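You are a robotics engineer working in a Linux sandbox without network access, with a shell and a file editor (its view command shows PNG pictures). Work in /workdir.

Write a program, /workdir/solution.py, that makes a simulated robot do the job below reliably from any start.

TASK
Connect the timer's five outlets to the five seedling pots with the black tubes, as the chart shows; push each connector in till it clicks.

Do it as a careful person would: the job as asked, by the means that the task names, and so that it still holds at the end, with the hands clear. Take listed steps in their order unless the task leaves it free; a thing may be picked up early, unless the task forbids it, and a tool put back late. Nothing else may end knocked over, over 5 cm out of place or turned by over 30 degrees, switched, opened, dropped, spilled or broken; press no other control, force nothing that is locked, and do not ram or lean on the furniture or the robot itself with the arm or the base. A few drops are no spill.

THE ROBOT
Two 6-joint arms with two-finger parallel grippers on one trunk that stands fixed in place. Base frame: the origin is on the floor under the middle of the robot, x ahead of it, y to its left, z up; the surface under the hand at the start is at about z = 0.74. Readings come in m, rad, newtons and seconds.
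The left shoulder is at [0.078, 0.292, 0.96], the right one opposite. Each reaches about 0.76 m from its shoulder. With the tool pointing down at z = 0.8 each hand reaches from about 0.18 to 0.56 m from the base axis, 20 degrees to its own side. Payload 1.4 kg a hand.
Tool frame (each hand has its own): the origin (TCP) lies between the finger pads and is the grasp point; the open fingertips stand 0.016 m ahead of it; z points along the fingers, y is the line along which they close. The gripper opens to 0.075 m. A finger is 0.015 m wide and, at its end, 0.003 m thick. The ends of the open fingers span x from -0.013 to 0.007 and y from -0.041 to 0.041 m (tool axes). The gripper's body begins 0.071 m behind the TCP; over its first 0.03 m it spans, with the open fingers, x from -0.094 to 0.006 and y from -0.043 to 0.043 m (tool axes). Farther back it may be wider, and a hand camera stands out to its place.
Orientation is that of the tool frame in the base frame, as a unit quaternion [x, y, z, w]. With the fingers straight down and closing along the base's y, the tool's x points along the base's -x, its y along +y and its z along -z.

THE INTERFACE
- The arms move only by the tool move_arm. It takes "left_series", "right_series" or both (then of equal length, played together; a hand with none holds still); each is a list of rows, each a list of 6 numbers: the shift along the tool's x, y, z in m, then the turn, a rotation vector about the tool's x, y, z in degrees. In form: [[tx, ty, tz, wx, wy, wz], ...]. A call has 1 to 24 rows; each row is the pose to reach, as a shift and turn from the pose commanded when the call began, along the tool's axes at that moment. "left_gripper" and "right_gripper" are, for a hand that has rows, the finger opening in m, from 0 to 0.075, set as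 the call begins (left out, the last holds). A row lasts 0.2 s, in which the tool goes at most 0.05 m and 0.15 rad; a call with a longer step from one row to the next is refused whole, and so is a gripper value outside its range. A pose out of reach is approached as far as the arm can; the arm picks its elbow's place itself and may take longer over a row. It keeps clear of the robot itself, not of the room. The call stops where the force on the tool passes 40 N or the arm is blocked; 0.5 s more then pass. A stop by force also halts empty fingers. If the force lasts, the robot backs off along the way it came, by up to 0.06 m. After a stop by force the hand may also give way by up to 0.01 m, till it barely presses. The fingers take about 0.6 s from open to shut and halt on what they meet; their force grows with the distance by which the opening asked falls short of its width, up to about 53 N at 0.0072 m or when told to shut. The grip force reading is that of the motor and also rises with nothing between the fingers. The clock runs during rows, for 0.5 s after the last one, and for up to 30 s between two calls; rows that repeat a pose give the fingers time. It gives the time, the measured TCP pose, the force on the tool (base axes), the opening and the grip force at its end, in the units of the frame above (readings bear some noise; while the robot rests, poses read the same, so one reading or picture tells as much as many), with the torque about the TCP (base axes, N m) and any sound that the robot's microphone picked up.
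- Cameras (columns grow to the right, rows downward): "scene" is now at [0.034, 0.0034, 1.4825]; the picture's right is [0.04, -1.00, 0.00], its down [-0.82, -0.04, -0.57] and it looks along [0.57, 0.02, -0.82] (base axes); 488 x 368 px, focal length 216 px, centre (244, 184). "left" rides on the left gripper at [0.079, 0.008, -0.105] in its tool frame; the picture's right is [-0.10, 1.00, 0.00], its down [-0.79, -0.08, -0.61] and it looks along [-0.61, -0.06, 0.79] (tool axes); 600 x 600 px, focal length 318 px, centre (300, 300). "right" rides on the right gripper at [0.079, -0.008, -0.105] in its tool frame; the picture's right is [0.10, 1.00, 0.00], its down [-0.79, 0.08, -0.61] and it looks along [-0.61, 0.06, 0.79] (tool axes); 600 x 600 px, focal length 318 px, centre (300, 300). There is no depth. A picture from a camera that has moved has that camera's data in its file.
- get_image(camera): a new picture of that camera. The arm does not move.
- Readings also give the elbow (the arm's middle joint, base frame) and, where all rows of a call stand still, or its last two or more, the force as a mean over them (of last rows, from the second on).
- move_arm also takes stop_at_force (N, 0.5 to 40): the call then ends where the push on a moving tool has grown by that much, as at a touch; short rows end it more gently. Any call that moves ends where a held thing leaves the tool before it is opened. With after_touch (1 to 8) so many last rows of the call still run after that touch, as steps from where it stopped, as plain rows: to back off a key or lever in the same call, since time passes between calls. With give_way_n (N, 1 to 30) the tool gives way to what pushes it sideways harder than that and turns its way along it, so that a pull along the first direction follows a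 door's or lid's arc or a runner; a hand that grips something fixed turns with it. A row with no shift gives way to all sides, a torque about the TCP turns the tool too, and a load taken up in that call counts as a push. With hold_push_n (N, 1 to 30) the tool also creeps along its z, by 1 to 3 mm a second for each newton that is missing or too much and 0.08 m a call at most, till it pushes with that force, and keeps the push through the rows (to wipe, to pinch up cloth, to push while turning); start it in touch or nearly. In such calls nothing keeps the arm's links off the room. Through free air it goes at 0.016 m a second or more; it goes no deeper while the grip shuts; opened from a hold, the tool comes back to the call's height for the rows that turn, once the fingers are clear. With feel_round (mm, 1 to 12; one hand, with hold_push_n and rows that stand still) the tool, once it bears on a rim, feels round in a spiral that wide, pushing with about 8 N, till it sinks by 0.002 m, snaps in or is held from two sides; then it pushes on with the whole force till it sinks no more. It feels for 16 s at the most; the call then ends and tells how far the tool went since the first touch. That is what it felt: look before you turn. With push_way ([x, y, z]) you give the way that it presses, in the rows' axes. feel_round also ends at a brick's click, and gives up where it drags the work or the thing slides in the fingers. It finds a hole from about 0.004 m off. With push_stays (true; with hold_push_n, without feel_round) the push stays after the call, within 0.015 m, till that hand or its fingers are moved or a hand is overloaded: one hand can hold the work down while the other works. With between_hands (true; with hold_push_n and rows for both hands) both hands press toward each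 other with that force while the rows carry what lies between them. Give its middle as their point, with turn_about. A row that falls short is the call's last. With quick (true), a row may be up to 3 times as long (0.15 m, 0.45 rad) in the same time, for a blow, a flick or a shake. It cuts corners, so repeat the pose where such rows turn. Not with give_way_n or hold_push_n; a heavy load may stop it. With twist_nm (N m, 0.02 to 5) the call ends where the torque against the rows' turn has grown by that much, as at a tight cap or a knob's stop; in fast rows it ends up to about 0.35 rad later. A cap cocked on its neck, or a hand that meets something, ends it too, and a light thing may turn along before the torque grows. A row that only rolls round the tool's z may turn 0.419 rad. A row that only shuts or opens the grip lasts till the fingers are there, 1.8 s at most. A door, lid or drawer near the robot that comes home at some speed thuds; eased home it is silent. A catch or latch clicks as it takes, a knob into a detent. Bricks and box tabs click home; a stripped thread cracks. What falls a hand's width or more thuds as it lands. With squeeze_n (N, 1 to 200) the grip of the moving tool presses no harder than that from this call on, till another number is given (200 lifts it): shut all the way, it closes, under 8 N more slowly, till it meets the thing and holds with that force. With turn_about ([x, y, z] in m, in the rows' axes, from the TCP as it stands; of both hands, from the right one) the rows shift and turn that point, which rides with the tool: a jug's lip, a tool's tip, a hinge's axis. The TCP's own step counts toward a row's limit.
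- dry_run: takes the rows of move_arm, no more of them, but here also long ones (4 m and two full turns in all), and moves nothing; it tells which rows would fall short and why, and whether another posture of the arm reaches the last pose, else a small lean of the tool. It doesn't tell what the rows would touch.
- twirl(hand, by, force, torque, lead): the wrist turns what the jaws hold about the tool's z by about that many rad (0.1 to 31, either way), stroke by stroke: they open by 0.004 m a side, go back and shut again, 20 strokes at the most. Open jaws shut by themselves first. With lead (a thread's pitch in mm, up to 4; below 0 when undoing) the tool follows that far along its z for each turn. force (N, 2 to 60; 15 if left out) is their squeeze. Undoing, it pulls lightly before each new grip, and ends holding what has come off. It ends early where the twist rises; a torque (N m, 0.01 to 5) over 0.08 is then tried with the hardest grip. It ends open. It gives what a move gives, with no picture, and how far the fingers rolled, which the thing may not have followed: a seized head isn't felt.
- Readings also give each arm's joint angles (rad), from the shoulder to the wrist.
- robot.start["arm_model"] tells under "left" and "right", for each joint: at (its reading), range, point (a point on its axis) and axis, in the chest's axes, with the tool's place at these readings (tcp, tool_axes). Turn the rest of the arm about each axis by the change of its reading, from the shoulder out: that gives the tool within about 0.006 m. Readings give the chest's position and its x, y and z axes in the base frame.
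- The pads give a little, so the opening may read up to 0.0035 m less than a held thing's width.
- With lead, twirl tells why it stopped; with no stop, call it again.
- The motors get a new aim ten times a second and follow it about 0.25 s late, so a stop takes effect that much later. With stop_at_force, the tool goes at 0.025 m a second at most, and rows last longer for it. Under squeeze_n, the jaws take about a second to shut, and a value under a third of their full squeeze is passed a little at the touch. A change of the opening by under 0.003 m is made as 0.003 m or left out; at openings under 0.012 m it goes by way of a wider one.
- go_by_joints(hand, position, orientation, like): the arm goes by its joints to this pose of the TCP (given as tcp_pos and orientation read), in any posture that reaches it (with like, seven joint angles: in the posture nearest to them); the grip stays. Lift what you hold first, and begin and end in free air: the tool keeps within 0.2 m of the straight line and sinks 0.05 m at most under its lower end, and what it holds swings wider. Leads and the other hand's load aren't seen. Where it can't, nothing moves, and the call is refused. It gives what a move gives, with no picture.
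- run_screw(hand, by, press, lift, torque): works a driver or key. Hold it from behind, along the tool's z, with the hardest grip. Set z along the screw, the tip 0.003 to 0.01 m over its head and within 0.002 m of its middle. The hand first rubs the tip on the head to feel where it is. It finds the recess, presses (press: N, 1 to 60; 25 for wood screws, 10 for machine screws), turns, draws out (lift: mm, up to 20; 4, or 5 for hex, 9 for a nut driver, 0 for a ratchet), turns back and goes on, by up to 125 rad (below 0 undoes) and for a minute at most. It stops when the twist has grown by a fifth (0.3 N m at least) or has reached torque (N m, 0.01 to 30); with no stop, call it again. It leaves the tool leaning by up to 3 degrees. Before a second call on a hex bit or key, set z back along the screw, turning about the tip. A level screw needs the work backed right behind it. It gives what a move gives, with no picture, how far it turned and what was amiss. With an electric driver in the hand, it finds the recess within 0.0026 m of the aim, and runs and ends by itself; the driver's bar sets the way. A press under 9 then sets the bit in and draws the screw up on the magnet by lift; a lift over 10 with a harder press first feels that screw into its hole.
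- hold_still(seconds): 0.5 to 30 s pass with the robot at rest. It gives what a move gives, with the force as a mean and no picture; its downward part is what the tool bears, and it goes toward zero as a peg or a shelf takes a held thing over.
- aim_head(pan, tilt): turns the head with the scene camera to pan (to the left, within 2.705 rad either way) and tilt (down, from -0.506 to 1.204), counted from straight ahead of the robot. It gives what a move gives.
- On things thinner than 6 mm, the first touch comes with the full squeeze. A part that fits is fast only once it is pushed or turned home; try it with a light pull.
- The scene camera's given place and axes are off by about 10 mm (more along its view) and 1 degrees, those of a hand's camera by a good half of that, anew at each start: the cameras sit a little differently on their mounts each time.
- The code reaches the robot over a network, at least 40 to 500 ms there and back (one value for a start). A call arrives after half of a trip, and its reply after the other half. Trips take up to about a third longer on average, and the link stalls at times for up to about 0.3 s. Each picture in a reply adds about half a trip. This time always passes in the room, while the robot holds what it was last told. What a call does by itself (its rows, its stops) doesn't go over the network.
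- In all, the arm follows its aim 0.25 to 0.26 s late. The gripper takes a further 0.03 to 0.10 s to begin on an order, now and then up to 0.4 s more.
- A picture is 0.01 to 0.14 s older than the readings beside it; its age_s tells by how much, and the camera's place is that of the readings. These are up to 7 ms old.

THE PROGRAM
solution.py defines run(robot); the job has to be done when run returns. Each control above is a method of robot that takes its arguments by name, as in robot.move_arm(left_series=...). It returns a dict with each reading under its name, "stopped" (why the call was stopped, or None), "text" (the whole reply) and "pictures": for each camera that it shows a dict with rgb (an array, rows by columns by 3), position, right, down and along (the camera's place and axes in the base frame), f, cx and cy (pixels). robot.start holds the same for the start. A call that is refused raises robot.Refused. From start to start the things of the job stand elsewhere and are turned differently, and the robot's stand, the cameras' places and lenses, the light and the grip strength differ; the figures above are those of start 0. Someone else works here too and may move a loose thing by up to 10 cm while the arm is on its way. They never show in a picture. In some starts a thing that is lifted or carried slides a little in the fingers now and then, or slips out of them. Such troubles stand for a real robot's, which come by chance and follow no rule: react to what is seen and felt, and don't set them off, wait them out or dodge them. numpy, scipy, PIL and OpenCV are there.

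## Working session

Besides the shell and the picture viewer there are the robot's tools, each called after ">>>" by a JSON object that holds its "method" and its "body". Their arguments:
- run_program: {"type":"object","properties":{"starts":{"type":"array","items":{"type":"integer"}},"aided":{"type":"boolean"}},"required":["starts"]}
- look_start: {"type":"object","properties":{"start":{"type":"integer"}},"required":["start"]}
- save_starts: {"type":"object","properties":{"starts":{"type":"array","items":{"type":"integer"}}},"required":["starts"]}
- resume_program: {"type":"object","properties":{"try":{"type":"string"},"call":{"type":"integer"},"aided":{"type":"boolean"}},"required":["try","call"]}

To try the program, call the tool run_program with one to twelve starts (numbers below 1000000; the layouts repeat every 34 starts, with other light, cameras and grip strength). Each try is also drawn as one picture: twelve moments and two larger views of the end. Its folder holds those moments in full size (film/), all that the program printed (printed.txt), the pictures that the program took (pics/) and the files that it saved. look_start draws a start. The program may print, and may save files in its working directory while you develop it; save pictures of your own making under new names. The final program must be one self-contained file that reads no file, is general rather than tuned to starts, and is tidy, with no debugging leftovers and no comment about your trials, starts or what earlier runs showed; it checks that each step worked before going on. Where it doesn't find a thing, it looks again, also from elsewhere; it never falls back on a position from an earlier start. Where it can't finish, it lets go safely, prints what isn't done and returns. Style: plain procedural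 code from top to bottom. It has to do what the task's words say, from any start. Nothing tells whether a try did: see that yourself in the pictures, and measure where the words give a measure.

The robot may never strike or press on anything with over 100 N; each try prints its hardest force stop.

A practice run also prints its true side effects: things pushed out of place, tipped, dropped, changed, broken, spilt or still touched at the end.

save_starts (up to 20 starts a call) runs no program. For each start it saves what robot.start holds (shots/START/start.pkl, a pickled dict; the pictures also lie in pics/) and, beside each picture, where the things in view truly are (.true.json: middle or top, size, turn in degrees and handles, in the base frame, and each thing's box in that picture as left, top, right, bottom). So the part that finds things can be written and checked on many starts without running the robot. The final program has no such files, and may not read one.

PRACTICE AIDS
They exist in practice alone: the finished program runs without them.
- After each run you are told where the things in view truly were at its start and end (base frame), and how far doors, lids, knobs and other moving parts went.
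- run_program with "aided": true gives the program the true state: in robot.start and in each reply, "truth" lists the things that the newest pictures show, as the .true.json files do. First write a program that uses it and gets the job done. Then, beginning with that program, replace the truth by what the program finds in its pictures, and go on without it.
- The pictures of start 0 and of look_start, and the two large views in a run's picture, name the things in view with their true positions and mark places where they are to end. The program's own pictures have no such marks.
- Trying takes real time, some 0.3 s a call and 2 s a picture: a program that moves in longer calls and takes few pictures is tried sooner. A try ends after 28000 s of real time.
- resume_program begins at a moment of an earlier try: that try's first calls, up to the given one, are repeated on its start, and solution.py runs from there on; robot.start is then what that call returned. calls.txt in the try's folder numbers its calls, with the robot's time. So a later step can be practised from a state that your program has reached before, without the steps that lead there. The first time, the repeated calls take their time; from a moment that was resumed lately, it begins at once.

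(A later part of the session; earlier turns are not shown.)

```bash
cd /workdir && cat dev/p/10_head.py dev/p/20_arm.py dev/p/30_cal.py
```

```text
"""Connect the drip timer's five outlets to the seedling pots as the chart shows.

The hand cameras are calibrated on the fingertips and on the board's ten holes, and the chart's words are matched
with the pots' labels. Then, line by line, a tube is drawn out of the heap by one end, lifted till it hangs and laid
afresh towards its pot. The held end goes into the outlet. The other end is picked up, pulled lightly to make sure
that it belongs to the same tube, and goes into the pot's socket. A connector counts as plugged once it has clicked.

Lengths are in metres. A yaw of 0 points into the board (the base's +x).
"""
import itertools
from types import SimpleNamespace

import cv2
import numpy as np
from scipy.optimize import least_squares, linear_sum_assignment
from scipy.spatial.transform import Rotation
import pickle, os, traceback  #D
np.set_printoptions(precision=4, suppress=True, linewidth=220)  #D
LOG = open('log.txt', 'w') if 'runs' in os.getcwd() else None  #D
def note(*a): print(*a, file=LOG, flush=True)  #D
def mm(v): return (np.asarray(v) * 1000).round(1)  #D

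SIDES = ('left', 'right')
OUTWARD = {'left': 1, 'right': -1}
OTHER = {'left': 'right', 'right': 'left'}
FORWARD, LEFT, UP = np.eye(3)

# The board, measured from the hole of outlet 3: outlets 1 to 5, then the pots' sockets from left to right.
HOLES = np.array([[0, 0.0362 * k, 0] for k in (2, 1, 0, -1, -2)]
                 + [[0, y, 0.032] for y in (0.2521, 0.1663, -0.1661, -0.2516, -0.3371)])
LABEL, LABEL_UP = np.array([0.012, 0, -0.0124]), np.array([0.582, 0, 0.813])  # the labels lean below the sockets
TABLE_Z = 0.74
OUTLET_HEIGHT = 0.035
BRINK = -0.245  # nearer to the robot than this, a connector is at the table's edge

# A connector, along its axis from its middle: rings (station, radius) of the six-sided body and of the nipple.
BODY = ((-0.019, 0.0037), (-0.009, 0.007), (0.011, 0.007), (0.013, 0.0055))
NIPPLE = ((0.013, 0.0025), (0.0205, 0.0025), (0.023, 0.0018))
NOSE = 0.023
SPAN = 0.507  # between the middles of a straight tube's two connectors
TAUT = 0.495  # from a plugged connector's tail to the hand that holds the tube's other end
HANGING = 0.515  # the hand's height over the table when the lower end of a hanging tube touches it
LYING_Z = TABLE_Z + 0.006

# The arms: the joints that exist, their stiffness (N m / rad) and how far friction lets them trail (rad).
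JOINTS = [0, 1, 3, 4, 5, 6]
STIFFNESS = np.array([80.0, 80.0, 80.0, 10.0, 10.0, 10.0])
TRAIL = np.array([0.005, 0.012, 0.009, 0.009, 0.010, 0.008])
WRIST_HANGS = 3.17  # sum of the pitch joints at which the hand's weight swings through the wrist's backlash
WIDE = 0.075
FINGERTIP = np.array([0.0055, 0.0, 0.0157])  # the lowest corner of the fingers, in the tool frame
STAND = np.array([0.174, 0.475, 0.865])  # how far the robot's own stand reaches ahead, to the sides and up

# The gripper's shape in the tool frame: a finger's (z, front edge, thickness), and corners of the body and camera.
FINGER = ((0.016, -0.005, 0.003), (0.006, -0.013, 0.005), (-0.004, -0.022, 0.007), (-0.017, -0.033, 0.013),
          (-0.031, -0.045, 0.021), (-0.047, -0.065, 0.03))
HAND = np.array([[x, side * y, z] for side in (-1, 1) for x, y, z in (
    (-0.1, 0.05, -0.057), (-0.05, 0.05, -0.065), (0.006, 0.05, -0.071), (-0.1, 0.05, -0.11), (0.03, 0.04, -0.17), (0.1, 0.025, -0.112))])

# Ways of taking hold, as (cost, twist from the connector's heading, tilt, lean). Only the firm ones serve for pushing.
TILT = 36.0
PLAIN_GRASP = SimpleNamespace(twist=0, tilt=TILT, lean=0)
FIRM_GRASPS = sorted((abs(twist) / 30 + abs(lean) / 10, twist, TILT, lean) for twist in (0, -15, 15, -30, 30) for lean in (0, -10, 10))
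ANY_GRASPS = sorted((abs(twist) / 30 + abs(lean) / 14 + flip / 360 + (TILT - tilt) / 60, twist + flip, tilt, lean)
                    for twist in (0, -20, 20, -40, 40) for flip in (0, 180) for tilt in (TILT, 12.0) for lean in (0, -14, 14, -28, 28))

LIGHT_PUSH = 3.0  # newtons, while the nipple feels for its hole
SIGHT = 0.27  # how steeply the hand's camera looks down on a held nipple
SEARCH = 0.001 * np.array([0.7, 0.7, 0.7, 2.3, 3.4, 2.0, 0.0, -1.4, -2.8, -2.0, -0.3, 1.2])  # how far beside the hole the nipple strokes

# One arm's part of the calibration, and how uncertain each number is at first.
OFFSETS, BACKLASH, LEAN, SHIFT = slice(0, 6), 6, slice(7, 9), slice(9, 12)
MOUNT_SHIFT, MOUNT_TURN, LOCAL = slice(12, 15), slice(15, 18), slice(18, 24)
ARM_SPREAD = np.repeat([0.04, 0.012, 0.015, 0.006, 0.012, 0.011, 0.0012, 0.003], [6, 1, 2, 3, 3, 3, 3, 3])
BOARD_SPREAD = np.array([0.025, 0.025, 0.002, 0.04])


class GiveUp(Exception):
    """The job cannot be carried on."""


# ---------------------------------------------------------------- geometry

def turn(vector):
    return cv2.Rodrigues(np.asarray(vector, float))[0]


def turn_vector(matrix):
    return Rotation.from_matrix(matrix).as_rotvec()


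def wrap(degrees):
    return (degrees + 180) % 360 - 180


def heading(yaw):
    return np.array([np.cos(np.radians(yaw)), np.sin(np.radians(yaw)), 0.0])


def tool_axes(yaw, tilt, lean=0.0):
    """Fingers down, tilted forward along the heading and leaned about it."""
    return Rotation.from_euler('ZXY', [yaw, lean, 180 - tilt], degrees=True).as_matrix()


def difference(one, other):
    """How far two sightings of a connector lie apart, with a turn of 25 degrees counted as a centimetre."""
    return np.linalg.norm((one.centre - other.centre)[:2]) + 0.0004 * abs(wrap(one.yaw - other.yaw))


def describe(job, c): return '(%.0f %.0f %.0f y%.0f c%.2f)' % (*(1000 * from_board(job, c.centre) + [0, 0, 29]), c.yaw, getattr(c, 'clutter', 0))  #D
def on_board(job, points, board=None):
    """Board coordinates to base coordinates."""
    board = job.cal[:4] if board is None else board
    return np.asarray(points) @ turn(UP * board[3]).T + board[:3]


def from_board(job, points):
    return (np.asarray(points) - job.cal[:3]) @ turn(UP * job.cal[3])


# ---------------------------------------------------------------- arms

def new_arm(start, side):
    model = start['arm_model'][side]
    axes = np.array(model['axis'])[JOINTS]
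    first = 4 + len(ARM_SPREAD) * SIDES.index(side)
    return SimpleNamespace(
        side=side, part=slice(first, first + len(ARM_SPREAD)), chest=np.array(start['chest position']),
        axes=axes / np.linalg.norm(axes, axis=1)[:, None], points=np.array(model['point'])[JOINTS],
        zero=np.array(model['at'])[JOINTS], limits=np.array(model['range'])[JOINTS].T, tcp=np.array(model['tcp']),
        tool=Rotation.from_matrix(np.array(model['tool_axes']).T).as_matrix(),
        command=np.array(start[side + '_joint angles'])[JOINTS], lag=np.array([TRAIL, -TRAIL]))


def kinematics(arm, q):
    """Nominal tool position, tool axes and Jacobian."""
    axes, points, rotation, origin = np.zeros((6, 3)), np.zeros((6, 3)), np.eye(3), arm.chest
    for j in range(6):
        axes[j], points[j] = rotation @ arm.axes[j], rotation @ arm.points[j] + origin
        rotation = rotation @ turn(arm.axes[j] * (q[j] - arm.zero[j]))
        origin = points[j] - rotation @ arm.points[j]
    tcp = rotation @ arm.tcp + origin
    return tcp, rotation @ arm.tool, np.vstack([np.cross(axes, tcp - points).T, axes.T])


def calibrated(arm, cal, q):
    """Where the tool really is when the joints read q."""
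    c = cal[arm.part]
    actual = q + c[OFFSETS]
    actual[3] += c[BACKLASH] * np.tanh((WRIST_HANGS - q[1:4].sum()) / 0.05)
    tcp, axes, jacobian = kinematics(arm, actual)
    lean, shoulder = turn([*c[LEAN], 0]), arm.chest + arm.points[0]
    return shoulder + lean @ (tcp - shoulder) + c[SHIFT] + c[LOCAL][:3], turn(c[LOCAL][3:]) @ lean @ axes, jacobian


def joints(job, side):
    return np.array(job.reading[side + '_joint angles'])[JOINTS]


def hand_pose(job, side):
    """The tool's real pose now; the TCP reading is finer than the joint readings."""
    arm, q = job.arms[side], joints(job, side)
    tcp, axes, _ = calibrated(arm, job.cal, q)
    return tcp + job.reading[side + '_tcp_pos'] - kinematics(arm, q)[0], axes


def solve(job, side, position, axes, q=None):
    """Joint readings for a real pose, within the limits and with the position first; also how far they miss it."""
    arm = job.arms[side]
    low, high = arm.limits + [[0.07], [-0.07]]
    low[2] = 0.45
    if q is None:
        wrist = position - 0.17 * axes[:, 2] - 0.04 * axes[:, 0] - arm.points[0]
        q = np.array([-np.arctan2(wrist[1], wrist[0]), 0.6, 1.7, 0.6, 1.57, 0.0])
    weight = np.repeat([1.0, 0.08], 3)
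    for _ in range(40):
        tcp, tool, jacobian = calibrated(arm, job.cal, q)
        error = np.r_[position - tcp, turn_vector(axes @ tool.T)] * weight
        jacobian, free = jacobian * weight[:, None], np.ones(6, bool)
        for _ in range(2):
            step = np.linalg.solve((jacobian * free).T @ (jacobian * free) + 2e-5 * np.eye(6), error @ jacobian * free)
            free &= ~(((q <= low) & (step < 0)) | ((q >= high) & (step > 0)))
        if np.abs(step).max() < 1e-4:
            break
        q = np.clip(q + step * min(1.0, 0.4 / np.abs(step).max()), low, high)
    return q, np.linalg.norm(error)


def play(job, paths, grip=None, speed=0.04):
    """Send commanded joint paths (one for each moving hand) as rows. Returns False if the robot stopped early."""
    poses = {}
    for side, path in paths.items():
        arm = job.arms[side]
        poses[side] = [(arm.command, *kinematics(arm, arm.command)[:2])]
        for q in path:
            last, tcp, tool = poses[side][-1]
            goal = kinematics(arm, q)
            count = int(max(np.linalg.norm(goal[0] - tcp) / speed, np.linalg.norm(turn_vector(tool.T @ goal[1])) / 0.13,
                            np.abs(q - last).max() / 0.2)) + 1
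            poses[side] += [(k, *kinematics(arm, k)[:2]) for k in np.linspace(last, q, count + 1)[1:]]
    length = max(len(series) for series in poses.values())
    for first in range(0, length - 1, 24):
        call = {}
        for side, series in poses.items():
            series = (series + series[-1:] * length)[first:min(first + 25, length)]
            _, origin, frame = series[0]
            call[side + '_series'] = [[*map(float, (tcp - origin) @ frame),
                                       *map(float, np.degrees(turn_vector(frame.T @ tool)))] for _, tcp, tool in series[1:]]
            job.arms[side].command = series[-1][0]
            if grip is not None:
                call[side + '_gripper'] = float(grip)
        job.reading = job.robot.move_arm(**call)
        job.heard += str(job.reading.get('heard', ''))
        odd = [l for l in job.reading['text'].split('\n') if not l.startswith(('left_', 'right_', 'chest', 'head', 'time_s', 'left joints', 'right joints', 'truth', 'stops so far'))]  #D
        job.calls += 1  #D
        if odd: note('   call', job.calls, 't', job.reading['time_s'], odd)  #D
        if job.reading['stopped'] or 'out of reach' in job.reading['text']:
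            job.reading = job.robot.hold_still(seconds=1.0)
            job.calls += 1  #D
            for side in paths:
                job.arms[side].command = joints(job, side) - job.arms[side].lag.mean(0)
            return False
    return True


def line_to(job, side, waypoints, speed=0.04):
    """Joint readings along straight lines through real poses. A wide swing goes the way round that the joints allow."""
    q, path = joints(job, side), []
    position, axes = hand_pose(job, side)
    for goal, goal_axes in waypoints:
        swing = turn_vector(goal_axes @ axes.T)
        first, last = q, solve(job, side, goal, goal_axes)[0] if np.linalg.norm(swing) > 1.7 else None
        count = int(max(np.linalg.norm(goal - position) / (0.95 * speed), np.linalg.norm(swing) / 0.12)) + 1
        for k in np.arange(1, count + 1) / count:
            between = turn(k * swing) @ axes if last is None else calibrated(job.arms[side], job.cal, first + k * (last - first))[1]
            q, _ = solve(job, side, position + k * (goal - position), between, q)
            path.append(q)
        position, axes = goal, goal_axes
    return path


def lead(job, side, path):
    """Commands that bring the joints to these readings in spite of sag and friction, and the way each joint last goes."""
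    arm, q = job.arms[side], joints(job, side)
    lag, way, commands = q - arm.command, np.zeros(6), []
    lag = np.clip(lag, arm.lag.min(0) - 0.005, arm.lag.max(0) + 0.005)
    for goal in path:
        moves = np.abs(goal - q) > 0.003
        way = np.where(moves, np.sign(goal - q), way)
        lag = np.where(moves, np.where(way > 0, arm.lag[1], arm.lag[0]), lag)
        q = np.where(moves, goal, q)
        commands.append(goal - lag)
    return commands, way


def move(job, routes, grip=None, speed=0.04, free=True, rest=0):
    """Move hands through real poses. In free air the joints' lag is learned from where they come to rest."""
    led = {side: lead(job, side, line_to(job, side, route, speed)) for side, route in routes.items()}
    done = play(job, {side: path + path[-1:] * rest for side, (path, _) in led.items()}, grip, min(0.047, 1.5 * speed))
    for side, (_, way) in led.items() if done and free else ():
        arm = job.arms[side]
        surprise = joints(job, side) - arm.command - np.where(way > 0, arm.lag[1], arm.lag[0])
        note('   moved', side, 'call', job.calls, 't', job.reading['time_s'], 'err', mm(hand_pose(job, side)[0] - routes[side][-1][0]), 'surprise', mm(surprise).round(0), way.astype(int))  #D
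        if np.abs(surprise).max() > 0.04:
            note('   ASTRAY', side, mm(surprise).round(0), 'call', job.calls)  #D
            arm.command = joints(job, side) - arm.lag.mean(0)
            move(job, {side: routes[side][-1:]}, free=False, rest=rest)
        else:
            arm.lag += np.clip(surprise, -0.015, 0.015) * np.abs(way) * np.array([0.25 - 0.1 * way, 0.25 + 0.1 * way])
    return done


def steer(job, side, position, axes, speed=0.025):
    """A short step that also makes up for what the last one missed."""
    now = solve(job, side, *hand_pose(job, side), joints(job, side))[0]
    return play(job, {side: [job.arms[side].command + solve(job, side, position, axes, now)[0] - now]}, speed=speed)


def set_grip(job, side, opening):
    play(job, {side: [job.arms[side].command] * 3}, opening)
    return job.reading[side + '_opening']


def transit(job, side, position, axes, height=0.88):
    """Waypoints up to a clear height, across and down to a pose."""
    here, here_axes = hand_pose(job, side)
    if np.linalg.norm((position - here)[:2]) < 0.03:
        return [(position, axes)]
    route = [(np.r_[here[:2], height], here_axes)] if here[2] < height - 0.01 else []
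    route += [(np.r_[position[:2], height], axes)] if position[2] < height - 0.01 else []
    return route + [(position, axes)]


def parking(job, side):
    return transit(job, side, np.array([0.27, 0.48 * OUTWARD[side], 1.02]), tool_axes(0, 10), 0.95)


# ---------------------------------------------------------------- pictures and calibration

def project(view, points):
    local = (np.asarray(points) - view.position) @ view.axes
    return local[..., :2] / np.maximum(local[..., 2:], 0.01) * view.f + view.centre


def rectify(view, image, origin, down, across, shape):
    """Resample a picture on a plane: row i and column j lie at origin + i * down + j * across."""
    i, j = np.indices(shape)[..., None]
    pixels = project(view, origin + i * down + j * across).astype(np.float32)
    return cv2.remap(image, pixels[..., 0], pixels[..., 1], cv2.INTER_LINEAR)


def new_view(picture):
    return SimpleNamespace(
        rgb=np.asarray(picture['rgb'], np.float32), f=picture['f'], centre=np.array([picture['cx'], picture['cy']]) - 0.5,
        position=np.array(picture['position']), axes=np.c_[picture['right'], picture['down'], picture['along']])


def placed(view, cal):
    """A hand camera's view at the pose that this calibration gives it."""
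    c = cal[view.arm.part]
    tcp, tool, _ = calibrated(view.arm, cal, view.q)
    return SimpleNamespace(**{**vars(view), 'tcp': tcp + tool @ view.fine, 'tool': tool,
                              'position': tcp + tool @ (view.mount + c[MOUNT_SHIFT]),
                              'axes': tool @ turn(c[MOUNT_TURN]) @ view.mount_axes})


def take_picture(job, side):
    reply = job.robot.get_image(camera=side)
    view = new_view(reply['pictures'][side])
    job.calls += 1  #D
    view.truth = reply.get('truth'); view.call = job.calls; view.opening = job.reading[side + '_opening']  #D
    view.arm, view.q = job.arms[side], joints(job, side)
    tcp, tool, _ = kinematics(view.arm, view.q)
    view.mount, view.mount_axes = (view.position - tcp) @ tool, tool.T @ view.axes
    view.fine = (job.reading[side + '_tcp_pos'] - tcp) @ tool
    if LOG: pickle.dump((SimpleNamespace(**{**vars(view), 'rgb': view.rgb.astype(np.uint8)}), job.cal, job.cov, {k: v for k, v in job.reading.items() if k not in ('pictures', 'truth', 'text')}), open('view%04d.pkl' % job.calls, 'wb'))  #D
    return view


def slopes(predict, cal, arm):
    value = predict(cal).ravel()
    jacobian = np.zeros((len(value), len(cal)))
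    for k in [*range(4), *range(len(cal))[arm.part]]:
        jacobian[:, k] = (predict(cal + 1e-5 * np.eye(len(cal))[k]).ravel() - value) / 1e-5
    return value, jacobian


def absorb(job, arm, predict, measured, noise):
    """Iterated Kalman update of the calibration with measured pixels."""
    cal = job.cal
    for _ in range(3):
        value, jacobian = slopes(predict, cal, arm)
        gain = np.linalg.solve(jacobian @ job.cov @ jacobian.T + noise ** 2 * np.eye(len(value)), jacobian @ job.cov).T
        cal = job.cal + gain @ (np.ravel(measured) - value + jacobian @ (cal - job.cal))
    cov = job.cov - gain @ jacobian @ job.cov
    job.cal, job.cov = cal, (cov + cov.T) / 2
    note('   absorbed', len(value) // 2, 'points, rms px', np.sqrt(np.mean((predict(cal).ravel() - np.ravel(measured)) ** 2)).round(2), 'local', mm(cal[arm.part][LOCAL]))  #D


def find_dots(job, view):
    """Pixels of dark dots in a light surround, of the holes' size, on the plane of the board's face."""
    step = 0.0005
    origin = on_board(job, [0, 0.42, 0.16])
    down, across = -UP * step, (on_board(job, -LEFT) - on_board(job, 0 * LEFT)) * step
    face = cv2.GaussianBlur(rectify(view, view.rgb[..., 0] + view.rgb[..., 2], origin, down, across, (640, 1840)), (0, 0), 1.2)
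    i, j = np.indices((25, 25)) - 12
    radius = np.hypot(i, j)
    ring = cv2.erode(face, (np.abs(radius - 11) < 0.8).astype(np.uint8))
    core = cv2.filter2D(face, -1, (radius < 4) / np.sum(radius < 4))
    contrast = (ring - core) / (ring + core + 20)
    dots = []
    for row, column in np.argwhere((contrast > 0.07) & (contrast == cv2.dilate(contrast, np.ones((15, 15))))):
        spot = np.array([column, row], float)
        for _ in range(4):
            patch = cv2.getRectSubPix(face, (25, 25), tuple(spot))
            weight = np.clip(0.8 * ring[row, column] + 0.2 * core[row, column] - patch, 0, None) * (radius < 10.5) + 1e-9
            spot += np.array([np.sum(weight * j), np.sum(weight * i)]) / weight.sum()
        dots.append(project(view, origin + spot[1] * down + spot[0] * across))
    return np.array(dots).reshape(-1, 2)


def match_dots(expected, spread, dots, candidates):
    """The likeliest pairing of holes with dots: each single pair is tried and extended greedily."""
    def likelihoods(mean, cov, pairs):
        scores = np.full((len(HOLES), len(dots)), -np.inf)
        for h in set(candidates) - set(pairs):
            block = cov[2 * h:2 * h + 2, 2 * h:2 * h + 2]
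            miss = dots - mean[2 * h:2 * h + 2]
            distance = np.sum(miss @ np.linalg.inv(block) * miss, axis=1)
            scores[h] = np.where(distance < 20, 8 - 0.5 * distance - 0.5 * np.log(np.linalg.det(block)), -np.inf)
        scores[:, list(pairs.values())] = -np.inf
        return scores

    best, best_total = {}, 3.0
    for h, d in np.argwhere(np.isfinite(likelihoods(expected, spread, {}))):
        mean, cov, pairs, total = expected, spread, {}, 0.0
        scores = likelihoods(mean, cov, pairs)
        while not pairs or scores[h, d] > 0:
            total, pairs[h], rows = total + scores[h, d], d, slice(2 * h, 2 * h + 2)
            gain = cov[:, rows] @ np.linalg.inv(cov[rows, rows])
            mean, cov = mean + gain @ (dots[d] - mean[rows]), cov - gain @ cov[rows]
            scores = likelihoods(mean, cov, pairs)
            h, d = np.unravel_index(scores.argmax(), scores.shape)
        if total > best_total:
            best, best_total = pairs, total
    return best


def register(job, view, least=1):
    """Refine the calibration on the free holes that a picture shows. Returns the placed view, with their pixels."""
    local = np.arange(len(job.cal))[view.arm.part][LOCAL]
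    job.cal, job.cov = job.cal.copy(), job.cov.copy()
    job.cal[local], job.cov[local], job.cov[:, local] = 0, 0, 0
    job.cov[local, local] = ARM_SPREAD[LOCAL] ** 2 * (9 if abs(view.q[1:4].sum() - WRIST_HANGS) < 0.12 else 1)

    def predict(cal):
        return project(placed(view, cal), on_board(job, HOLES, cal[:4]))

    expected, jacobian = slopes(predict, job.cal, view.arm)
    candidates = [h for h in range(len(HOLES)) if h not in job.plugged and np.abs(expected[2 * h:2 * h + 2] - 300).max() < 380]
    dots = find_dots(job, placed(view, job.cal))
    pairs = match_dots(expected, jacobian @ job.cov @ jacobian.T + np.eye(len(expected)), dots, candidates)
    note('   holes', view.arm.side, 'call', view.call, sorted(map(int, pairs)), 'of', len(dots), 'dots')  #D
    pairs = pairs if len(pairs) >= least else {}
    if pairs:
        absorb(job, view.arm, lambda cal: predict(cal)[list(pairs)], dots[list(pairs.values())], 0.4)
    view = placed(view, job.cal)
    view.holes = {h: dots[d] for h, d in pairs.items()}
    return view


def find_fingertips(views):
    """Pixels of the two open fingertips: the gripper is what stays dark in all of a hand's pictures."""
    light = np.max([cv2.GaussianBlur(view.rgb.max(2), (0, 0), 0.6) for view in views], axis=0)
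    level = 0.5 * (np.median(light[480:580, 240:360]) + np.percentile(light[160:300, 130:470], 30))
    dark = cv2.resize(light, None, fx=4, fy=4, interpolation=cv2.INTER_CUBIC) < level
    labels = cv2.connectedComponents(cv2.morphologyEx(dark.astype(np.uint8), cv2.MORPH_OPEN, np.ones((7, 7))))[1]
    gripper = labels == np.bincount(labels[1900:2300, 960:1440].ravel())[1:].argmax() + 1
    tips = []
    for columns in (slice(0, 1200), slice(1200, 2400)):
        rows, across = np.nonzero(gripper[:, columns])
        end = rows < rows.min() + 10
        tips.append([(across[end].mean() + columns.start + 0.5) / 4 - 0.5, rows.min() / 4 - 0.5])
    return np.array(tips)


def calibrate_mount(job, views):
    tips = FINGERTIP + np.outer([-0.5, 0.5], LEFT) * (job.reading[views[0].arm.side + '_opening'] + 0.0032)

    def predict(cal):
        view = placed(views[-1], cal)
        return project(view, view.tcp + tips @ view.tool.T)

    found = find_fingertips(views)
    note('   tips', found.ravel(), predict(job.cal).ravel())  #D
    if np.abs(found - predict(job.cal)).max() > 110 or abs(np.diff(found - predict(job.cal), axis=0)[0, 1]) > 8:
        return False
    absorb(job, views[0].arm, predict, found, 0.5)
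    return True


def find_board(job):
    """The rough place of outlet 3, from the green timer in the head camera's picture."""
    for pan, tilt in ((0.0, 0.95), (0.4, 0.85), (-0.4, 0.85), (0.0, 0.7)):
        job.reading = job.robot.aim_head(pan=pan, tilt=tilt)
        view = new_view(job.robot.get_image(camera='scene')['pictures']['scene'])
        job.calls += 2  #D
        origin, step = np.array([0.85, 0.6, TABLE_Z + 0.06]), 0.004
        top = rectify(view, view.rgb, origin, -FORWARD * step, -LEFT * step, (160, 300))
        green = np.clip(((top[..., 1] - top[..., [0, 2]].max(2)) / (top.sum(2) + 30) - 0.04) / 0.05, 0, 1)
        score = cv2.blur(green, (48, 22)) - 1.3 * (cv2.blur(green, (72, 36)) - 0.407 * cv2.blur(green, (48, 22)))
        row, column = np.unravel_index(score.argmax(), score.shape)
        note('board score', score.max(), origin[0] - row * step - 0.02, origin[1] - column * step)  #D
        if score.max() > 0.4:
            return np.array([origin[0] - row * step - 0.02, origin[1] - column * step, TABLE_Z + OUTLET_HEIGHT, 0.0])
    raise GiveUp('the timer was not found')
```

```bash
cd /workdir && cat dev/p/40_see.py dev/p/60_setup.py
```

```text
# ---------------------------------------------------------------- seeing connectors

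def classify(view):
    """Adds for each pixel how orange it is, how lit for its surround, and its weight: a dark one may be a tube in front."""
    red, green, blue = np.moveaxis(view.rgb / view.arm.gray, 2, 0).astype(np.float32)
    orange = np.minimum((red - blue) / 1.24, (red - green) / 0.75)
    total = blue + 0.64 * orange
    surround = cv2.medianBlur(np.clip(100 * total, 50, 130).astype(np.uint8), 101) / np.float32(100)
    view.orange = np.clip((orange / np.maximum(total, 0.55) - 0.2) / 0.4, 0, 1)
    view.lit = np.clip((total / surround - 0.38) / 0.3, 0, 1)
    view.weight, view.bare = np.maximum(np.maximum(view.lit, view.orange), 0.4), view.lit * (1 - view.orange)
    return view


def connector_axes(yaw):
    return turn(UP * np.radians(yaw))


def silhouette(view, centre, axes, pixels):
    """Signed distance of pixels from a connector's outline."""
    angles = np.radians(np.arange(0, 360, 60))
    distance = np.inf
    for rings in (BODY, NIPPLE):
        points = np.array([[station, radius * np.cos(a), radius * np.sin(a)] for station, radius in rings for a in angles])
        corners = project(view, centre + points @ axes.T)
        corners = corners[cv2.convexHull(corners.astype(np.float32), returnPoints=False)[:, 0]]
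        normals = (np.roll(corners, -1, 0) - corners)[:, ::-1] * [1, -1]
        normals /= np.linalg.norm(normals, axis=1)[:, None] + 1e-9
        distance = np.minimum(distance, (pixels @ normals.T - np.sum(normals * corners, axis=1)).max(1))
    return distance


def fit_connector(view, centre, yaw):
    """Fit the outline of a connector that lies on the table to the picture, from a first guess."""
    middle = project(view, centre)
    scale = view.f / max(np.linalg.norm(centre - view.position), 0.08)
    low, high = np.clip([middle - 0.05 * scale, middle + 0.05 * scale], 0, 599).astype(int)
    pixels = np.mgrid[low[0]:high[0] + 1, low[1]:high[1] + 1].reshape(2, -1).T
    pixels = pixels[silhouette(view, centre, connector_axes(yaw), pixels) < 0.007 * scale + 2]
    orange, weight = view.orange[pixels[:, 1], pixels[:, 0]], view.weight[pixels[:, 1], pixels[:, 0]]

    def pose(p):
        return centre + [0.01 * p[0], 0.01 * p[1], 0], connector_axes(yaw + 23 * p[2])

    def misfit(p):
        covered = 0.5 - 0.5 * np.tanh(silhouette(view, *pose(p), pixels) / 1.1)
        return np.r_[(covered - orange) * weight * (1 - 0.3 * orange), p]

    best = least_squares(misfit, np.full(3, 1e-3), method='lm', xtol=1e-3, ftol=1e-3, max_nfev=80).x
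    centre, axes = pose(best)
    distance = silhouette(view, centre, axes, pixels)
    inside, border = distance < 0, (distance > 0.7) & (distance < 0.7 + 0.003 * scale)
    return SimpleNamespace(
        centre=centre, axes=axes, yaw=wrap(yaw + 23 * best[2]), pixels=pixels[distance < 1.5], distance=view.f / scale, side=view.arm.side,
        score=np.sum(weight * (2 * orange - 1) * inside) / max(inside.sum(), 150e-6 * scale ** 2),
        spill=np.sum((weight * orange)[border]) / max(border.sum(), 1))


def find_root(view, centre, axes):
    """Where the black tube leaves a held connector's tail, as (y, z) from where it is expected, and how clearly."""
    step, corner = 0.0002, np.array([-0.023, 0.008, 0.013])
    tint = view.rgb @ ([1, 0, -1] / view.arm.gray).astype(np.float32)
    tail = rectify(view, tint, centre + axes @ corner, -step * axes[:, 2], -step * axes[:, 1], (131, 81))
    i, j = np.indices((61, 61)) - 30
    radius = step * np.hypot(i, j)
    arch, core = (i < 0.3 * np.abs(j)) & (np.abs(radius - 0.004) < 0.0008), radius < 0.0026
    outer, inner = (cv2.filter2D(tail, -1, mask / mask.sum())[15:-15, 20:-20] for mask in (arch, core))
    score = (outer - inner) / (np.abs(outer) + np.abs(inner) + 0.1)
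    row, column = np.unravel_index(score.argmax(), score.shape)
    return corner[1:] - step * np.array([column + 20, row + 15]), score.max()


def sample(view, image, connector, stations, offsets):
    """The mean of a picture over a grid of places along and beside a connector."""
    points = np.array([[s, o, -0.002] for s in stations for o in offsets])
    pixels = np.clip(project(view, connector.centre + points @ connector.axes.T).round(), 0, 599).astype(int)
    return image[pixels[:, 1], pixels[:, 0]].mean()


def seated(job, view, hole):
    """The share of orange where a connector in this hole would be seen."""
    spot = SimpleNamespace(centre=on_board(job, HOLES[hole] + [-0.013, 0, 0.002]), axes=turn(UP * job.cal[3]))
    return max(sample(view, view.orange, spot, np.linspace(-0.008, 0.008, 5) + along, np.linspace(-0.003, 0.003, 3) + aside)
               for along in (-0.005, 0, 0.005) for aside in (-0.005, 0, 0.005))


def orange_bars(view, origin, shape, least, step=0.0015):
    """Places and directions of connector-sized orange bars on the table, the clearest first."""
    top = rectify(view, view.weight * (2 * view.orange - 1), origin, -FORWARD * step, -LEFT * step, shape)
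    grid = -step * (np.moveaxis(np.indices((31, 31)), 0, 2) - 15)
    scores = []
    for yaw in range(0, 180, 15):
        along, across = np.abs(grid @ heading(yaw)[:2]), np.abs(grid @ heading(yaw + 90)[:2])
        body, flanks = (along < 0.014) & (across < 0.0055), (along < 0.014) & (np.abs(across - 0.0115) < 0.0025)
        scores.append(cv2.filter2D(top, -1, body / body.sum() - 0.3 * flanks / flanks.sum()))
    best = np.max(scores, axis=0)
    peaks = sorted(np.argwhere((best > least) & (best == cv2.dilate(best, np.ones((9, 9))))), key=lambda peak: -best[tuple(peak)])
    return [(origin - step * np.array([i, j, 0]), 15 * np.argmax([s[i, j] for s in scores])) for i, j in peaks]


def find_connectors(job, view, near=None):
    """The connectors that lie free in front of the board, or only those near an earlier sighting."""
    classify(view)
    origin, shape, least = (job.cal[:2] + [0.15, 0.62], (340, 860), 0.35) if near is None else (near.centre[:2] + 0.075, (100, 100), 0.2)
    for h in job.plugged:
        ends = project(view, on_board(job, HOLES[h] + [[0.004, 0, 0], [-0.03, 0, 0]])).round().astype(int)
        width = 0.02 * view.f / np.linalg.norm(on_board(job, HOLES[h]) - view.position)
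        cv2.line(view.weight, tuple(map(int, ends[0])), tuple(map(int, ends[1])), 0, int(width) + 2)
    found = []
    for _ in range(2):
        for centre, yaw in orange_bars(view, np.r_[origin, LYING_Z], shape, least):
            x, y, _ = from_board(job, centre + np.outer([0, 0.06], (view.position - centre) / (view.position - centre)[2])).T
            column, row = np.clip(project(view, centre).round(), 0, 599).astype(int)
            if np.any((x > -0.002) & (np.abs(y + 0.045) < 0.355)) or view.weight[row, column] == 0:
                continue
            fits = [fit_connector(view, centre + shift * heading(way), way) for way in (yaw, yaw + 180) for shift in (-0.002, 0.008)]
            fit = max(fits, key=lambda f: f.score - f.spill - 0.2 * sample(view, view.lit, f, [-0.022, -0.025, -0.028], [0])
                      - (0.0008 * abs(wrap(f.yaw - near.yaw)) if near else 0))
            if fit.score > least and fit.spill < 0.5:
                beside = [sample(view, view.lit, fit, np.linspace(-0.014, 0.004, 7), [offset]) for offset in (-0.016, -0.012, 0, 0.012, 0.016)]
                fit.clutter = 2 * fit.spill + 1 - (min(beside) + np.mean(beside)) / 2
                view.weight[fit.pixels[:, 1], fit.pixels[:, 0]] = 0
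                found.append(fit)
    return found


def merge(sightings):
    """One entry for each connector, from the nearer and clearer view."""
    merged = []
    for new in sorted(sightings, key=lambda c: c.distance / c.score):
        if all(old.side == new.side or np.linalg.norm((old.centre - new.centre)[:2]) > 0.025 for old in merged):
            merged.append(new)
    return merged


# ---------------------------------------------------------------- getting to know the place

def look_from(job, side, place, yaw, tilt, least=3):
    """Take a picture with the hand at a place given as (x, y from outlet 3, height over the floor)."""
    position = np.r_[on_board(job, [place[0], place[1], 0])[:2], place[2]]
    move(job, {side: transit(job, side, position, tool_axes(yaw, tilt), 0.0)}, WIDE, rest=1)
    return register(job, take_picture(job, side), least)


def calibrate_hand(job, side):
    """Look at the board from several sides, and begin afresh from other places if the views don't agree. Returns the views."""
    out, prior = OUTWARD[side], (job.cal, job.cov)
    for shift in (0.0, -0.03, 0.02):
        (job.cal, job.cov), views = prior, []
        for x, y, z, yaw, tilt in ((-0.16, 0.13, 0.92, 0, 25), (-0.12, 0.0, 0.87, -10, 36), (-0.12, 0.14, 0.87, 35, 30),
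                                   (-0.11, 0.25, 0.86, -15, 36), (-0.08, 0.08, 1.04, -10, 55)):
            least = 3 if any(view.holes for view in views) else 5
            views.append(look_from(job, side, (x + shift, (y + shift) * out, z - shift), yaw * out, tilt, least))
        if sum(len(view.holes) >= 4 for view in views) >= 3 and calibrate_mount(job, views):
            return views
    raise GiveUp('the %s camera could not be calibrated on the board' % side)


def overhead(job, side, look):
    """The way to one of the places from which a hand looks down on its half of the table."""
    x, y, z = ((-0.23, 0.24, 1.02), (-0.26, 0.38, 1.0), (-0.19, 0.15, 1.05), (-0.28, 0.26, 1.07))[look % 4]
    position = on_board(job, [x, y * OUTWARD[side], 0])
    return transit(job, side, np.array([max(position[0], 0.23), position[1], z]), tool_axes(0, 12), 0.92)


def new_job(robot):
    return SimpleNamespace(
        robot=robot, reading=robot.start, heard='', arms={side: new_arm(robot.start, side) for side in SIDES},
        calls=0,  #D
        cal=np.zeros(4 + 2 * len(ARM_SPREAD)), cov=np.diag(np.r_[BOARD_SPREAD, ARM_SPREAD, ARM_SPREAD] ** 2),
        lines=[], plugged=set(), above={}, free=[], holds={}, loose=None, tried=[])
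```

```bash
cd /workdir && cat dev/p/70_plan.py dev/p/90_main.py
```

```text
# ---------------------------------------------------------------- choosing what to do

def collides(job, position, axes, opening, margin=0.004):
    """Whether the gripper at this pose would touch the table, the board, a plugged connector or the robot's stand."""
    fingers = [[x, side * (opening / 2 + thickness), z] for z, front, thickness in FINGER for x in (0.006, front) for side in (-1, 1)]
    points = position + np.vstack([fingers, HAND]) @ axes.T
    x, y, z = from_board(job, points).T
    top = np.where((np.abs(y + 0.045) < 0.355) & (x > -margin), np.where(x > 0.015, 0.105, 0.046), -1.0)
    for hole in HOLES[list(job.plugged)]:
        top = np.where((x > -0.05) & (np.abs(y - hole[1]) < 0.012), np.maximum(top, hole[2] + 0.01), top)
    return np.any(z < top) or np.any(z[len(fingers):] < 0.012 - OUTLET_HEIGHT) or np.any(np.all(np.abs(points) < STAND + margin, axis=1))


def reaches(job, side, position, axes):
    return solve(job, side, position, axes)[1] < 0.002


def grasp_pose(connector, grasp):
    """The fingertips stand on the table beside the connector, a little behind its middle."""
    yaw = connector.yaw + grasp.twist
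    axes = tool_axes(yaw, grasp.tilt, grasp.lean)
    drop = 0.0062 - 0.006 * abs(np.sin(np.radians(grasp.lean)))
    return connector.centre - 0.006 * heading(connector.yaw) - drop * UP - axes @ FINGERTIP, axes


def hanging_pose(job, side, place, lift=0.0):
    """The hand's pose from which the tube hangs over a place, with its lower end this far above the table."""
    x, y, _ = place - job.arms[side].chest - job.arms[side].points[1]
    yaw = np.degrees(np.arctan2(y, x))
    return np.r_[place[:2], TABLE_Z + HANGING + lift] + 0.03 * heading(yaw), tool_axes(yaw, 105)


def attempts(job, place, radius):
    """The grasps that have been tried near a place."""
    return [grasp for where, grasp in job.tried if np.linalg.norm(where - place) < radius]


def find_grasp(job, connector, sides, styles):
    """The best of these ways of taking hold that one of the hands can make, and that has not often failed here."""
    options = []
    for side in sides:
        awkward = np.clip(-OUTWARD[side] * (connector.centre[1] / 0.3 + 0.5 * heading(connector.yaw)[1]), -0.3, 2)
        earlier = [grasp.style for grasp in attempts(job, connector.centre, 0.015) if grasp.side == side]
        for style in styles if sum(style in styles for style in earlier) < 3 or styles is ANY_GRASPS else ():
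            cost, twist, tilt, lean = style
            options.append(SimpleNamespace(
                side=side, style=style, twist=twist, tilt=tilt, lean=lean, firm=style in FIRM_GRASPS,
                opening=0.026 + 0.0002 * abs(wrap(2 * twist) / 2) - 0.0001 * abs(lean),
                cost=cost + awkward + len(earlier) + 1.5 * earlier.count(style)))
    for grasp in sorted(options, key=lambda option: option.cost):
        position, axes = grasp_pose(connector, grasp)
        if not collides(job, position, axes, grasp.opening) and reaches(job, grasp.side, position, axes):
            return grasp
    return None


def hand_for(job, hole, toward):
    """The hand that plugs a hole: the one on this side (1 for left, -1 for right), unless it would have to stretch its elbow."""
    side = 'left' if toward > 0 else 'right'
    position, axes = on_board(job, HOLES[hole] + [-0.02, 0, 0.005]), tool_axes(np.degrees(job.cal[3]), TILT)
    bend = {hand: solve(job, hand, position, axes)[0][2] for hand in SIDES}
    return side if bend[side] >= min(0.85, bend[OTHER[side]]) else OTHER[side]


def plan_lines(job, sockets):
    """The lines in their order: inner sockets before outer ones, and first those whose outlet needs the far hand."""
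    lines = []
    for outlet, socket in enumerate(sockets):
        way = int(np.sign(HOLES[socket, 1]))
        lines.append(SimpleNamespace(outlet=outlet, socket=socket, way=way, side=hand_for(job, outlet, way), patience=0))
    return sorted(lines, key=lambda line: (OUTWARD[line.side] == line.way, -line.way, abs(HOLES[line.socket, 1])))


def nearer_hand(connector):
    """The hand on the side to which a connector points."""
    return 'left' if heading(connector.yaw)[1] > 0 else 'right'


def guess_mates(job, tubes):
    """Pair the free connectors as the ends of so many nearly straight tubes. A lone one's mate is out of sight."""
    def misfit(one, other):
        span = one.centre - other.centre
        chord = np.degrees(np.arctan2(span[1], span[0]))
        errors = (np.linalg.norm(span) - SPAN) / 0.006, wrap(one.yaw - chord) / 7, wrap(other.yaw + 180 - chord) / 7
        return np.log1p(np.square(errors)).sum()

    for connector in job.free:
        connector.lone = connector.urgent = len(job.free) < 2 * tubes
    lefts, rights = ([c for c in job.free if nearer_hand(c) == side] for side in SIDES)
    rows, columns = linear_sum_assignment(np.reshape([misfit(a, b) for a in lefts for b in rights], (len(lefts), len(rights))))
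    for row, column in zip(rows, columns):
        for connector, mate in itertools.permutations([lefts[row], rights[column]]):
            connector.lone, connector.urgent = False, from_board(job, mate.centre)[0] < BRINK


def choose_end(job, lines):
    """The connector with which to start one of these lines, and the grasp for it.

    Those come first that would be hard to get at later: near the board, near the table's edge, or in front of the socket.
    Before them all comes one whose tube may hang over the edge, and would slide off once the others are moved.
    """
    options = [(np.inf, None, None)]
    guess_mates(job, len(lines))
    note('   urgent', [describe(job, c) for c in job.free if c.urgent])  #D
    for connector in job.free:
        side = nearer_hand(connector)
        grasp = (find_grasp(job, connector, [side], FIRM_GRASPS) or find_grasp(job, connector, [side], ANY_GRASPS)
                 or find_grasp(job, connector, [OTHER[side]], ANY_GRASPS))
        if grasp:
            x, y, _ = from_board(job, connector.centre)
            delay = 0 if lines[0].side == side else 2.5 if any(line.side == side for line in lines) else 5
            cost = (delay - 8 * abs(x + 0.14) + 3 * OUTWARD[side] * y + 2.5 * connector.clutter + 0.4 * grasp.cost
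                    + 0.5 * (not grasp.firm) + 1.5 * (grasp.side != side) + 0.8 * len(attempts(job, connector.centre, 0.03)))
            options.append((cost - 7 * connector.urgent, connector, grasp))
    return min(options, key=lambda option: option[0])[1:]


def new_spot(job, centre, yaw):
    """A place for a connector on the table, at a cost for what lay there at the last survey."""
    spot = SimpleNamespace(centre=np.r_[centre[:2], LYING_Z], yaw=yaw, axes=connector_axes(yaw))
    view = job.above['left' if from_board(job, centre)[1] > 0 else 'right']
    spot.cost = 10 - 10 * sample(view, view.bare, spot, np.linspace(-0.025, 0.025, 9), np.linspace(-0.022, 0.022, 9))
    spot.cost += 20 * max(STAND[0] + 0.09 - centre[0], 0) + 0.5 * len(attempts(job, spot.centre, 0.02))
    return spot


def choose_landing(job, side, outlet, way):
    """Where the lower end of the hanging tube will lie once the upper one is in an outlet, and its foot, where it is set down.

    The foot and its way inward keep clear of anything dark, such as a gap in the table, into which the connector would sink.
    """
    spots = []
    for x, reach in itertools.product(np.arange(-0.155, -0.1, 0.015), np.arange(0.3, 0.43, 0.02)):
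        spot = new_spot(job, on_board(job, HOLES[outlet] + [x, way * min(reach, 0.38), 0]), 75 * way)
        spot.foot = np.r_[on_board(job, HOLES[outlet] + [x, way * reach, 0])[:2], LYING_Z]
        spot.cost += sum(0.7 * new_spot(job, spot.foot + aside * way * LEFT, 0).cost for aside in (-0.065, -0.025, 0.025))
        spot.cost += 8 * abs(x + 0.13) - 15 * reach + 60 * solve(job, side, *hanging_pose(job, side, spot.foot, 0.03))[1]
        spots.append(spot)
    return min(spots, key=lambda spot: spot.cost)


def choose_spot(job, side, taker, pivot, length, longest):
    """A clear place for the held connector, with its tube drawn out from a pivot, where the taker's hand can get it.

    Returns the spot and the hand's pose for laying it there.
    """
    (tcp, tool), lying, spots = job.holds[side].pose, job.holds[side].lying, []
    bearing = np.degrees(np.arctan2(*(hand_pose(job, side)[0] - pivot)[1::-1]))
    for reach, yaw in itertools.product(np.arange(length - 0.2, longest, 0.02), range(-180, 180, 2)):
        centre = pivot + reach * heading(yaw)
        x, y, _ = from_board(job, centre)
        if -0.22 < x < -0.05 and -0.54 < y < 0.48:
            spots.append(new_spot(job, centre, yaw))
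            spots[-1].cost += max(10 * (length - reach), 3 * (reach - length)) + 0.02 * abs(wrap(yaw - bearing)) + 3 * abs(x + 0.12)
    fallback = None
    for spot in sorted(spots, key=lambda spot: spot.cost)[:250]:
        swing = turn(UP * np.radians(spot.yaw - lying.yaw))
        position, axes = spot.centre + swing @ (tcp - lying.centre), swing @ tool
        if not collides(job, position, axes, 0.03) and reaches(job, side, position, axes):
            fallback = fallback or (spot, position, axes)
            if find_grasp(job, spot, [taker], FIRM_GRASPS[:9]):
                return spot, position, axes
    return fallback or (lying, tcp, tool)


def likeliest_mate(job, line):
    """The free connector that lies near where a line's loose end is expected and was not there before, if there is one."""
    def cost(connector):
        novelty = min([0.03] + [difference(connector, old) for old in line.strangers])
        return difference(connector, line.expected) - 3 * novelty + 0.02 * len(attempts(job, connector.centre, 0.01))

    candidates = [c for c in job.free if np.linalg.norm(c.centre - on_board(job, HOLES[line.outlet])) < TAUT + 0.03]
    note('   mate', describe(job, line.expected), sorted((round(float(cost(c)), 3), describe(job, c)) for c in candidates)[:3])  #D
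    return min((c for c in candidates if cost(c) < 0.08), key=cost, default=None)


# ---------------------------------------------------------------- the job

def lay_line(job, side, lines, lift_out=draw_out):
    """Draw the held tube out, lay it afresh on top of the others, and plug the held end into the outlet of one of these lines."""
    line = next((line for line in lines if line.side == side), None)
    outlet, way = (line.outlet, line.way) if line else (2, OUTWARD[side])
    spot = choose_landing(job, side, outlet, way)
    note('LAND', side, outlet, describe(job, spot), mm(from_board(job, spot.foot)[1]), bool(line))  #D
    if lift_out(job, side) and pay_out(job, side, spot.foot, outlet) and line and insert(job, side, outlet):
        line.expected, line.strangers, line.patience = spot, job.free, 5
    elif holding(job, side):
        lay_down(job, side, 'right' if way > 0 else 'left', spot.centre, 0.49, 0.53)


def start_line(job, lines):
    """Begin one of these lines with a loose tube. Returns whether there was a connector to try."""
    connector, grasp = choose_end(job, lines)
    if connector is not None and take(job, connector, grasp):
        hold = job.holds[grasp.side]
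        if hold.tip is not None and grasp.side == nearer_hand(hold.lying):
            lay_line(job, grasp.side, lines, hoist if connector.lone else draw_out)
        else:
            lay_aside(job, grasp.side)
    return connector is not None


def finish_line(job, line):
    """Plug the loose end of a line's tube into its socket. Returns whether there was a connector to try."""
    mate, taker = likeliest_mate(job, line), hand_for(job, line.socket, line.way)
    grasp = mate and (find_grasp(job, mate, [taker], FIRM_GRASPS) or find_grasp(job, mate, SIDES, ANY_GRASPS))
    line.patience -= 1 if grasp else 2
    if not grasp or not take(job, mate, grasp):
        return bool(grasp)
    side = grasp.side
    if side == taker and job.holds[side].tip is not None:
        if tethered(job, side, line.outlet, line.way):
            line.strangers = job.free
            if carry(job, side, line.socket) and insert(job, side, line.socket):
                return True
        elif holding(job, side):
            lay_aside(job, side)
            line.strangers, line.patience = line.strangers + [job.loose], line.patience - 2
            return True
    if holding(job, side):
        lay_down(job, side, taker, on_board(job, HOLES[line.outlet] - 0.13 * FORWARD), 0.38, 0.41)
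    line.expected = job.loose
    return True


def restart_line(job, line):
    """The loose end of a line's tube is lost or can't be used: pull the other end out, and lay the tube afresh."""
    hole = line.outlet if line.outlet in job.plugged else line.socket
    side = hand_for(job, hole, line.way)
    if unplug(job, side, hole):
        lay_line(job, side, [line])
    elif holding(job, side):
        lay_aside(job, side)
    return hole not in job.plugged or line.patience > 0


def plugged_ends(job, line):
    return len(job.plugged & {line.outlet, line.socket})


def connect_all(job):
    """Look, take the next step, and look again, till all lines are seen to be plugged in at both ends."""
    fruitless = 0
    for _ in range(45):
        survey(job, fruitless)
        begun = [line for line in job.lines if plugged_ends(job, line) == 1]
        waiting = [line for line in job.lines if plugged_ends(job, line) == 0]
        if not begun and not waiting:
            return
        if job.reading['time_s'] > MAXTIME: raise GiveUp('time')  #D
        if begun and begun[0].outlet in FORCE: FORCE.remove(begun[0].outlet); begun[0].patience = 0  #D
        if begun:
            acted = finish_line(job, begun[0]) if begun[0].patience > 0 else restart_line(job, begun[0])
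        else:
            acted = start_line(job, waiting)
        fruitless = 0 if acted else fruitless + 1
        if fruitless > 4:
            raise GiveUp('no further connector could be found and grasped')
    raise GiveUp('too many attempts have failed')


def run(robot):
    job = new_job(robot)
    try:
        move(job, {side: parking(job, side) for side in SIDES}, WIDE)
        job.cal[:4] = find_board(job)
        views = []
        for side in SIDES:
            views += calibrate_hand(job, side)
            move(job, {side: parking(job, side)})
        job.lines = plan_lines(job, read_chart(job, views))
        note('LINES', [(l.outlet, l.socket, l.side) for l in job.lines], job.cal[:4])  #D
        connect_all(job)
        print('All five outlets are connected as the chart shows.')
    except (GiveUp, robot.Refused) as reason:
        done = {line.outlet for line in job.lines if plugged_ends(job, line) == 2}
        print('Not connected: outlet', ', '.join(str(k + 1) for k in range(5) if k not in done), '-', reason)
        for side in list(job.holds):
            lay_aside(job, side)
    except Exception:  #D
        note(traceback.format_exc()); print(traceback.format_exc()[-600:])  #D
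    print('plugged', len(job.plugged), 'time', job.reading['time_s'])  #D
    move(job, {side: parking(job, side) for side in SIDES}, WIDE)
MAXTIME = 2200; FORCE = set()  #D
```

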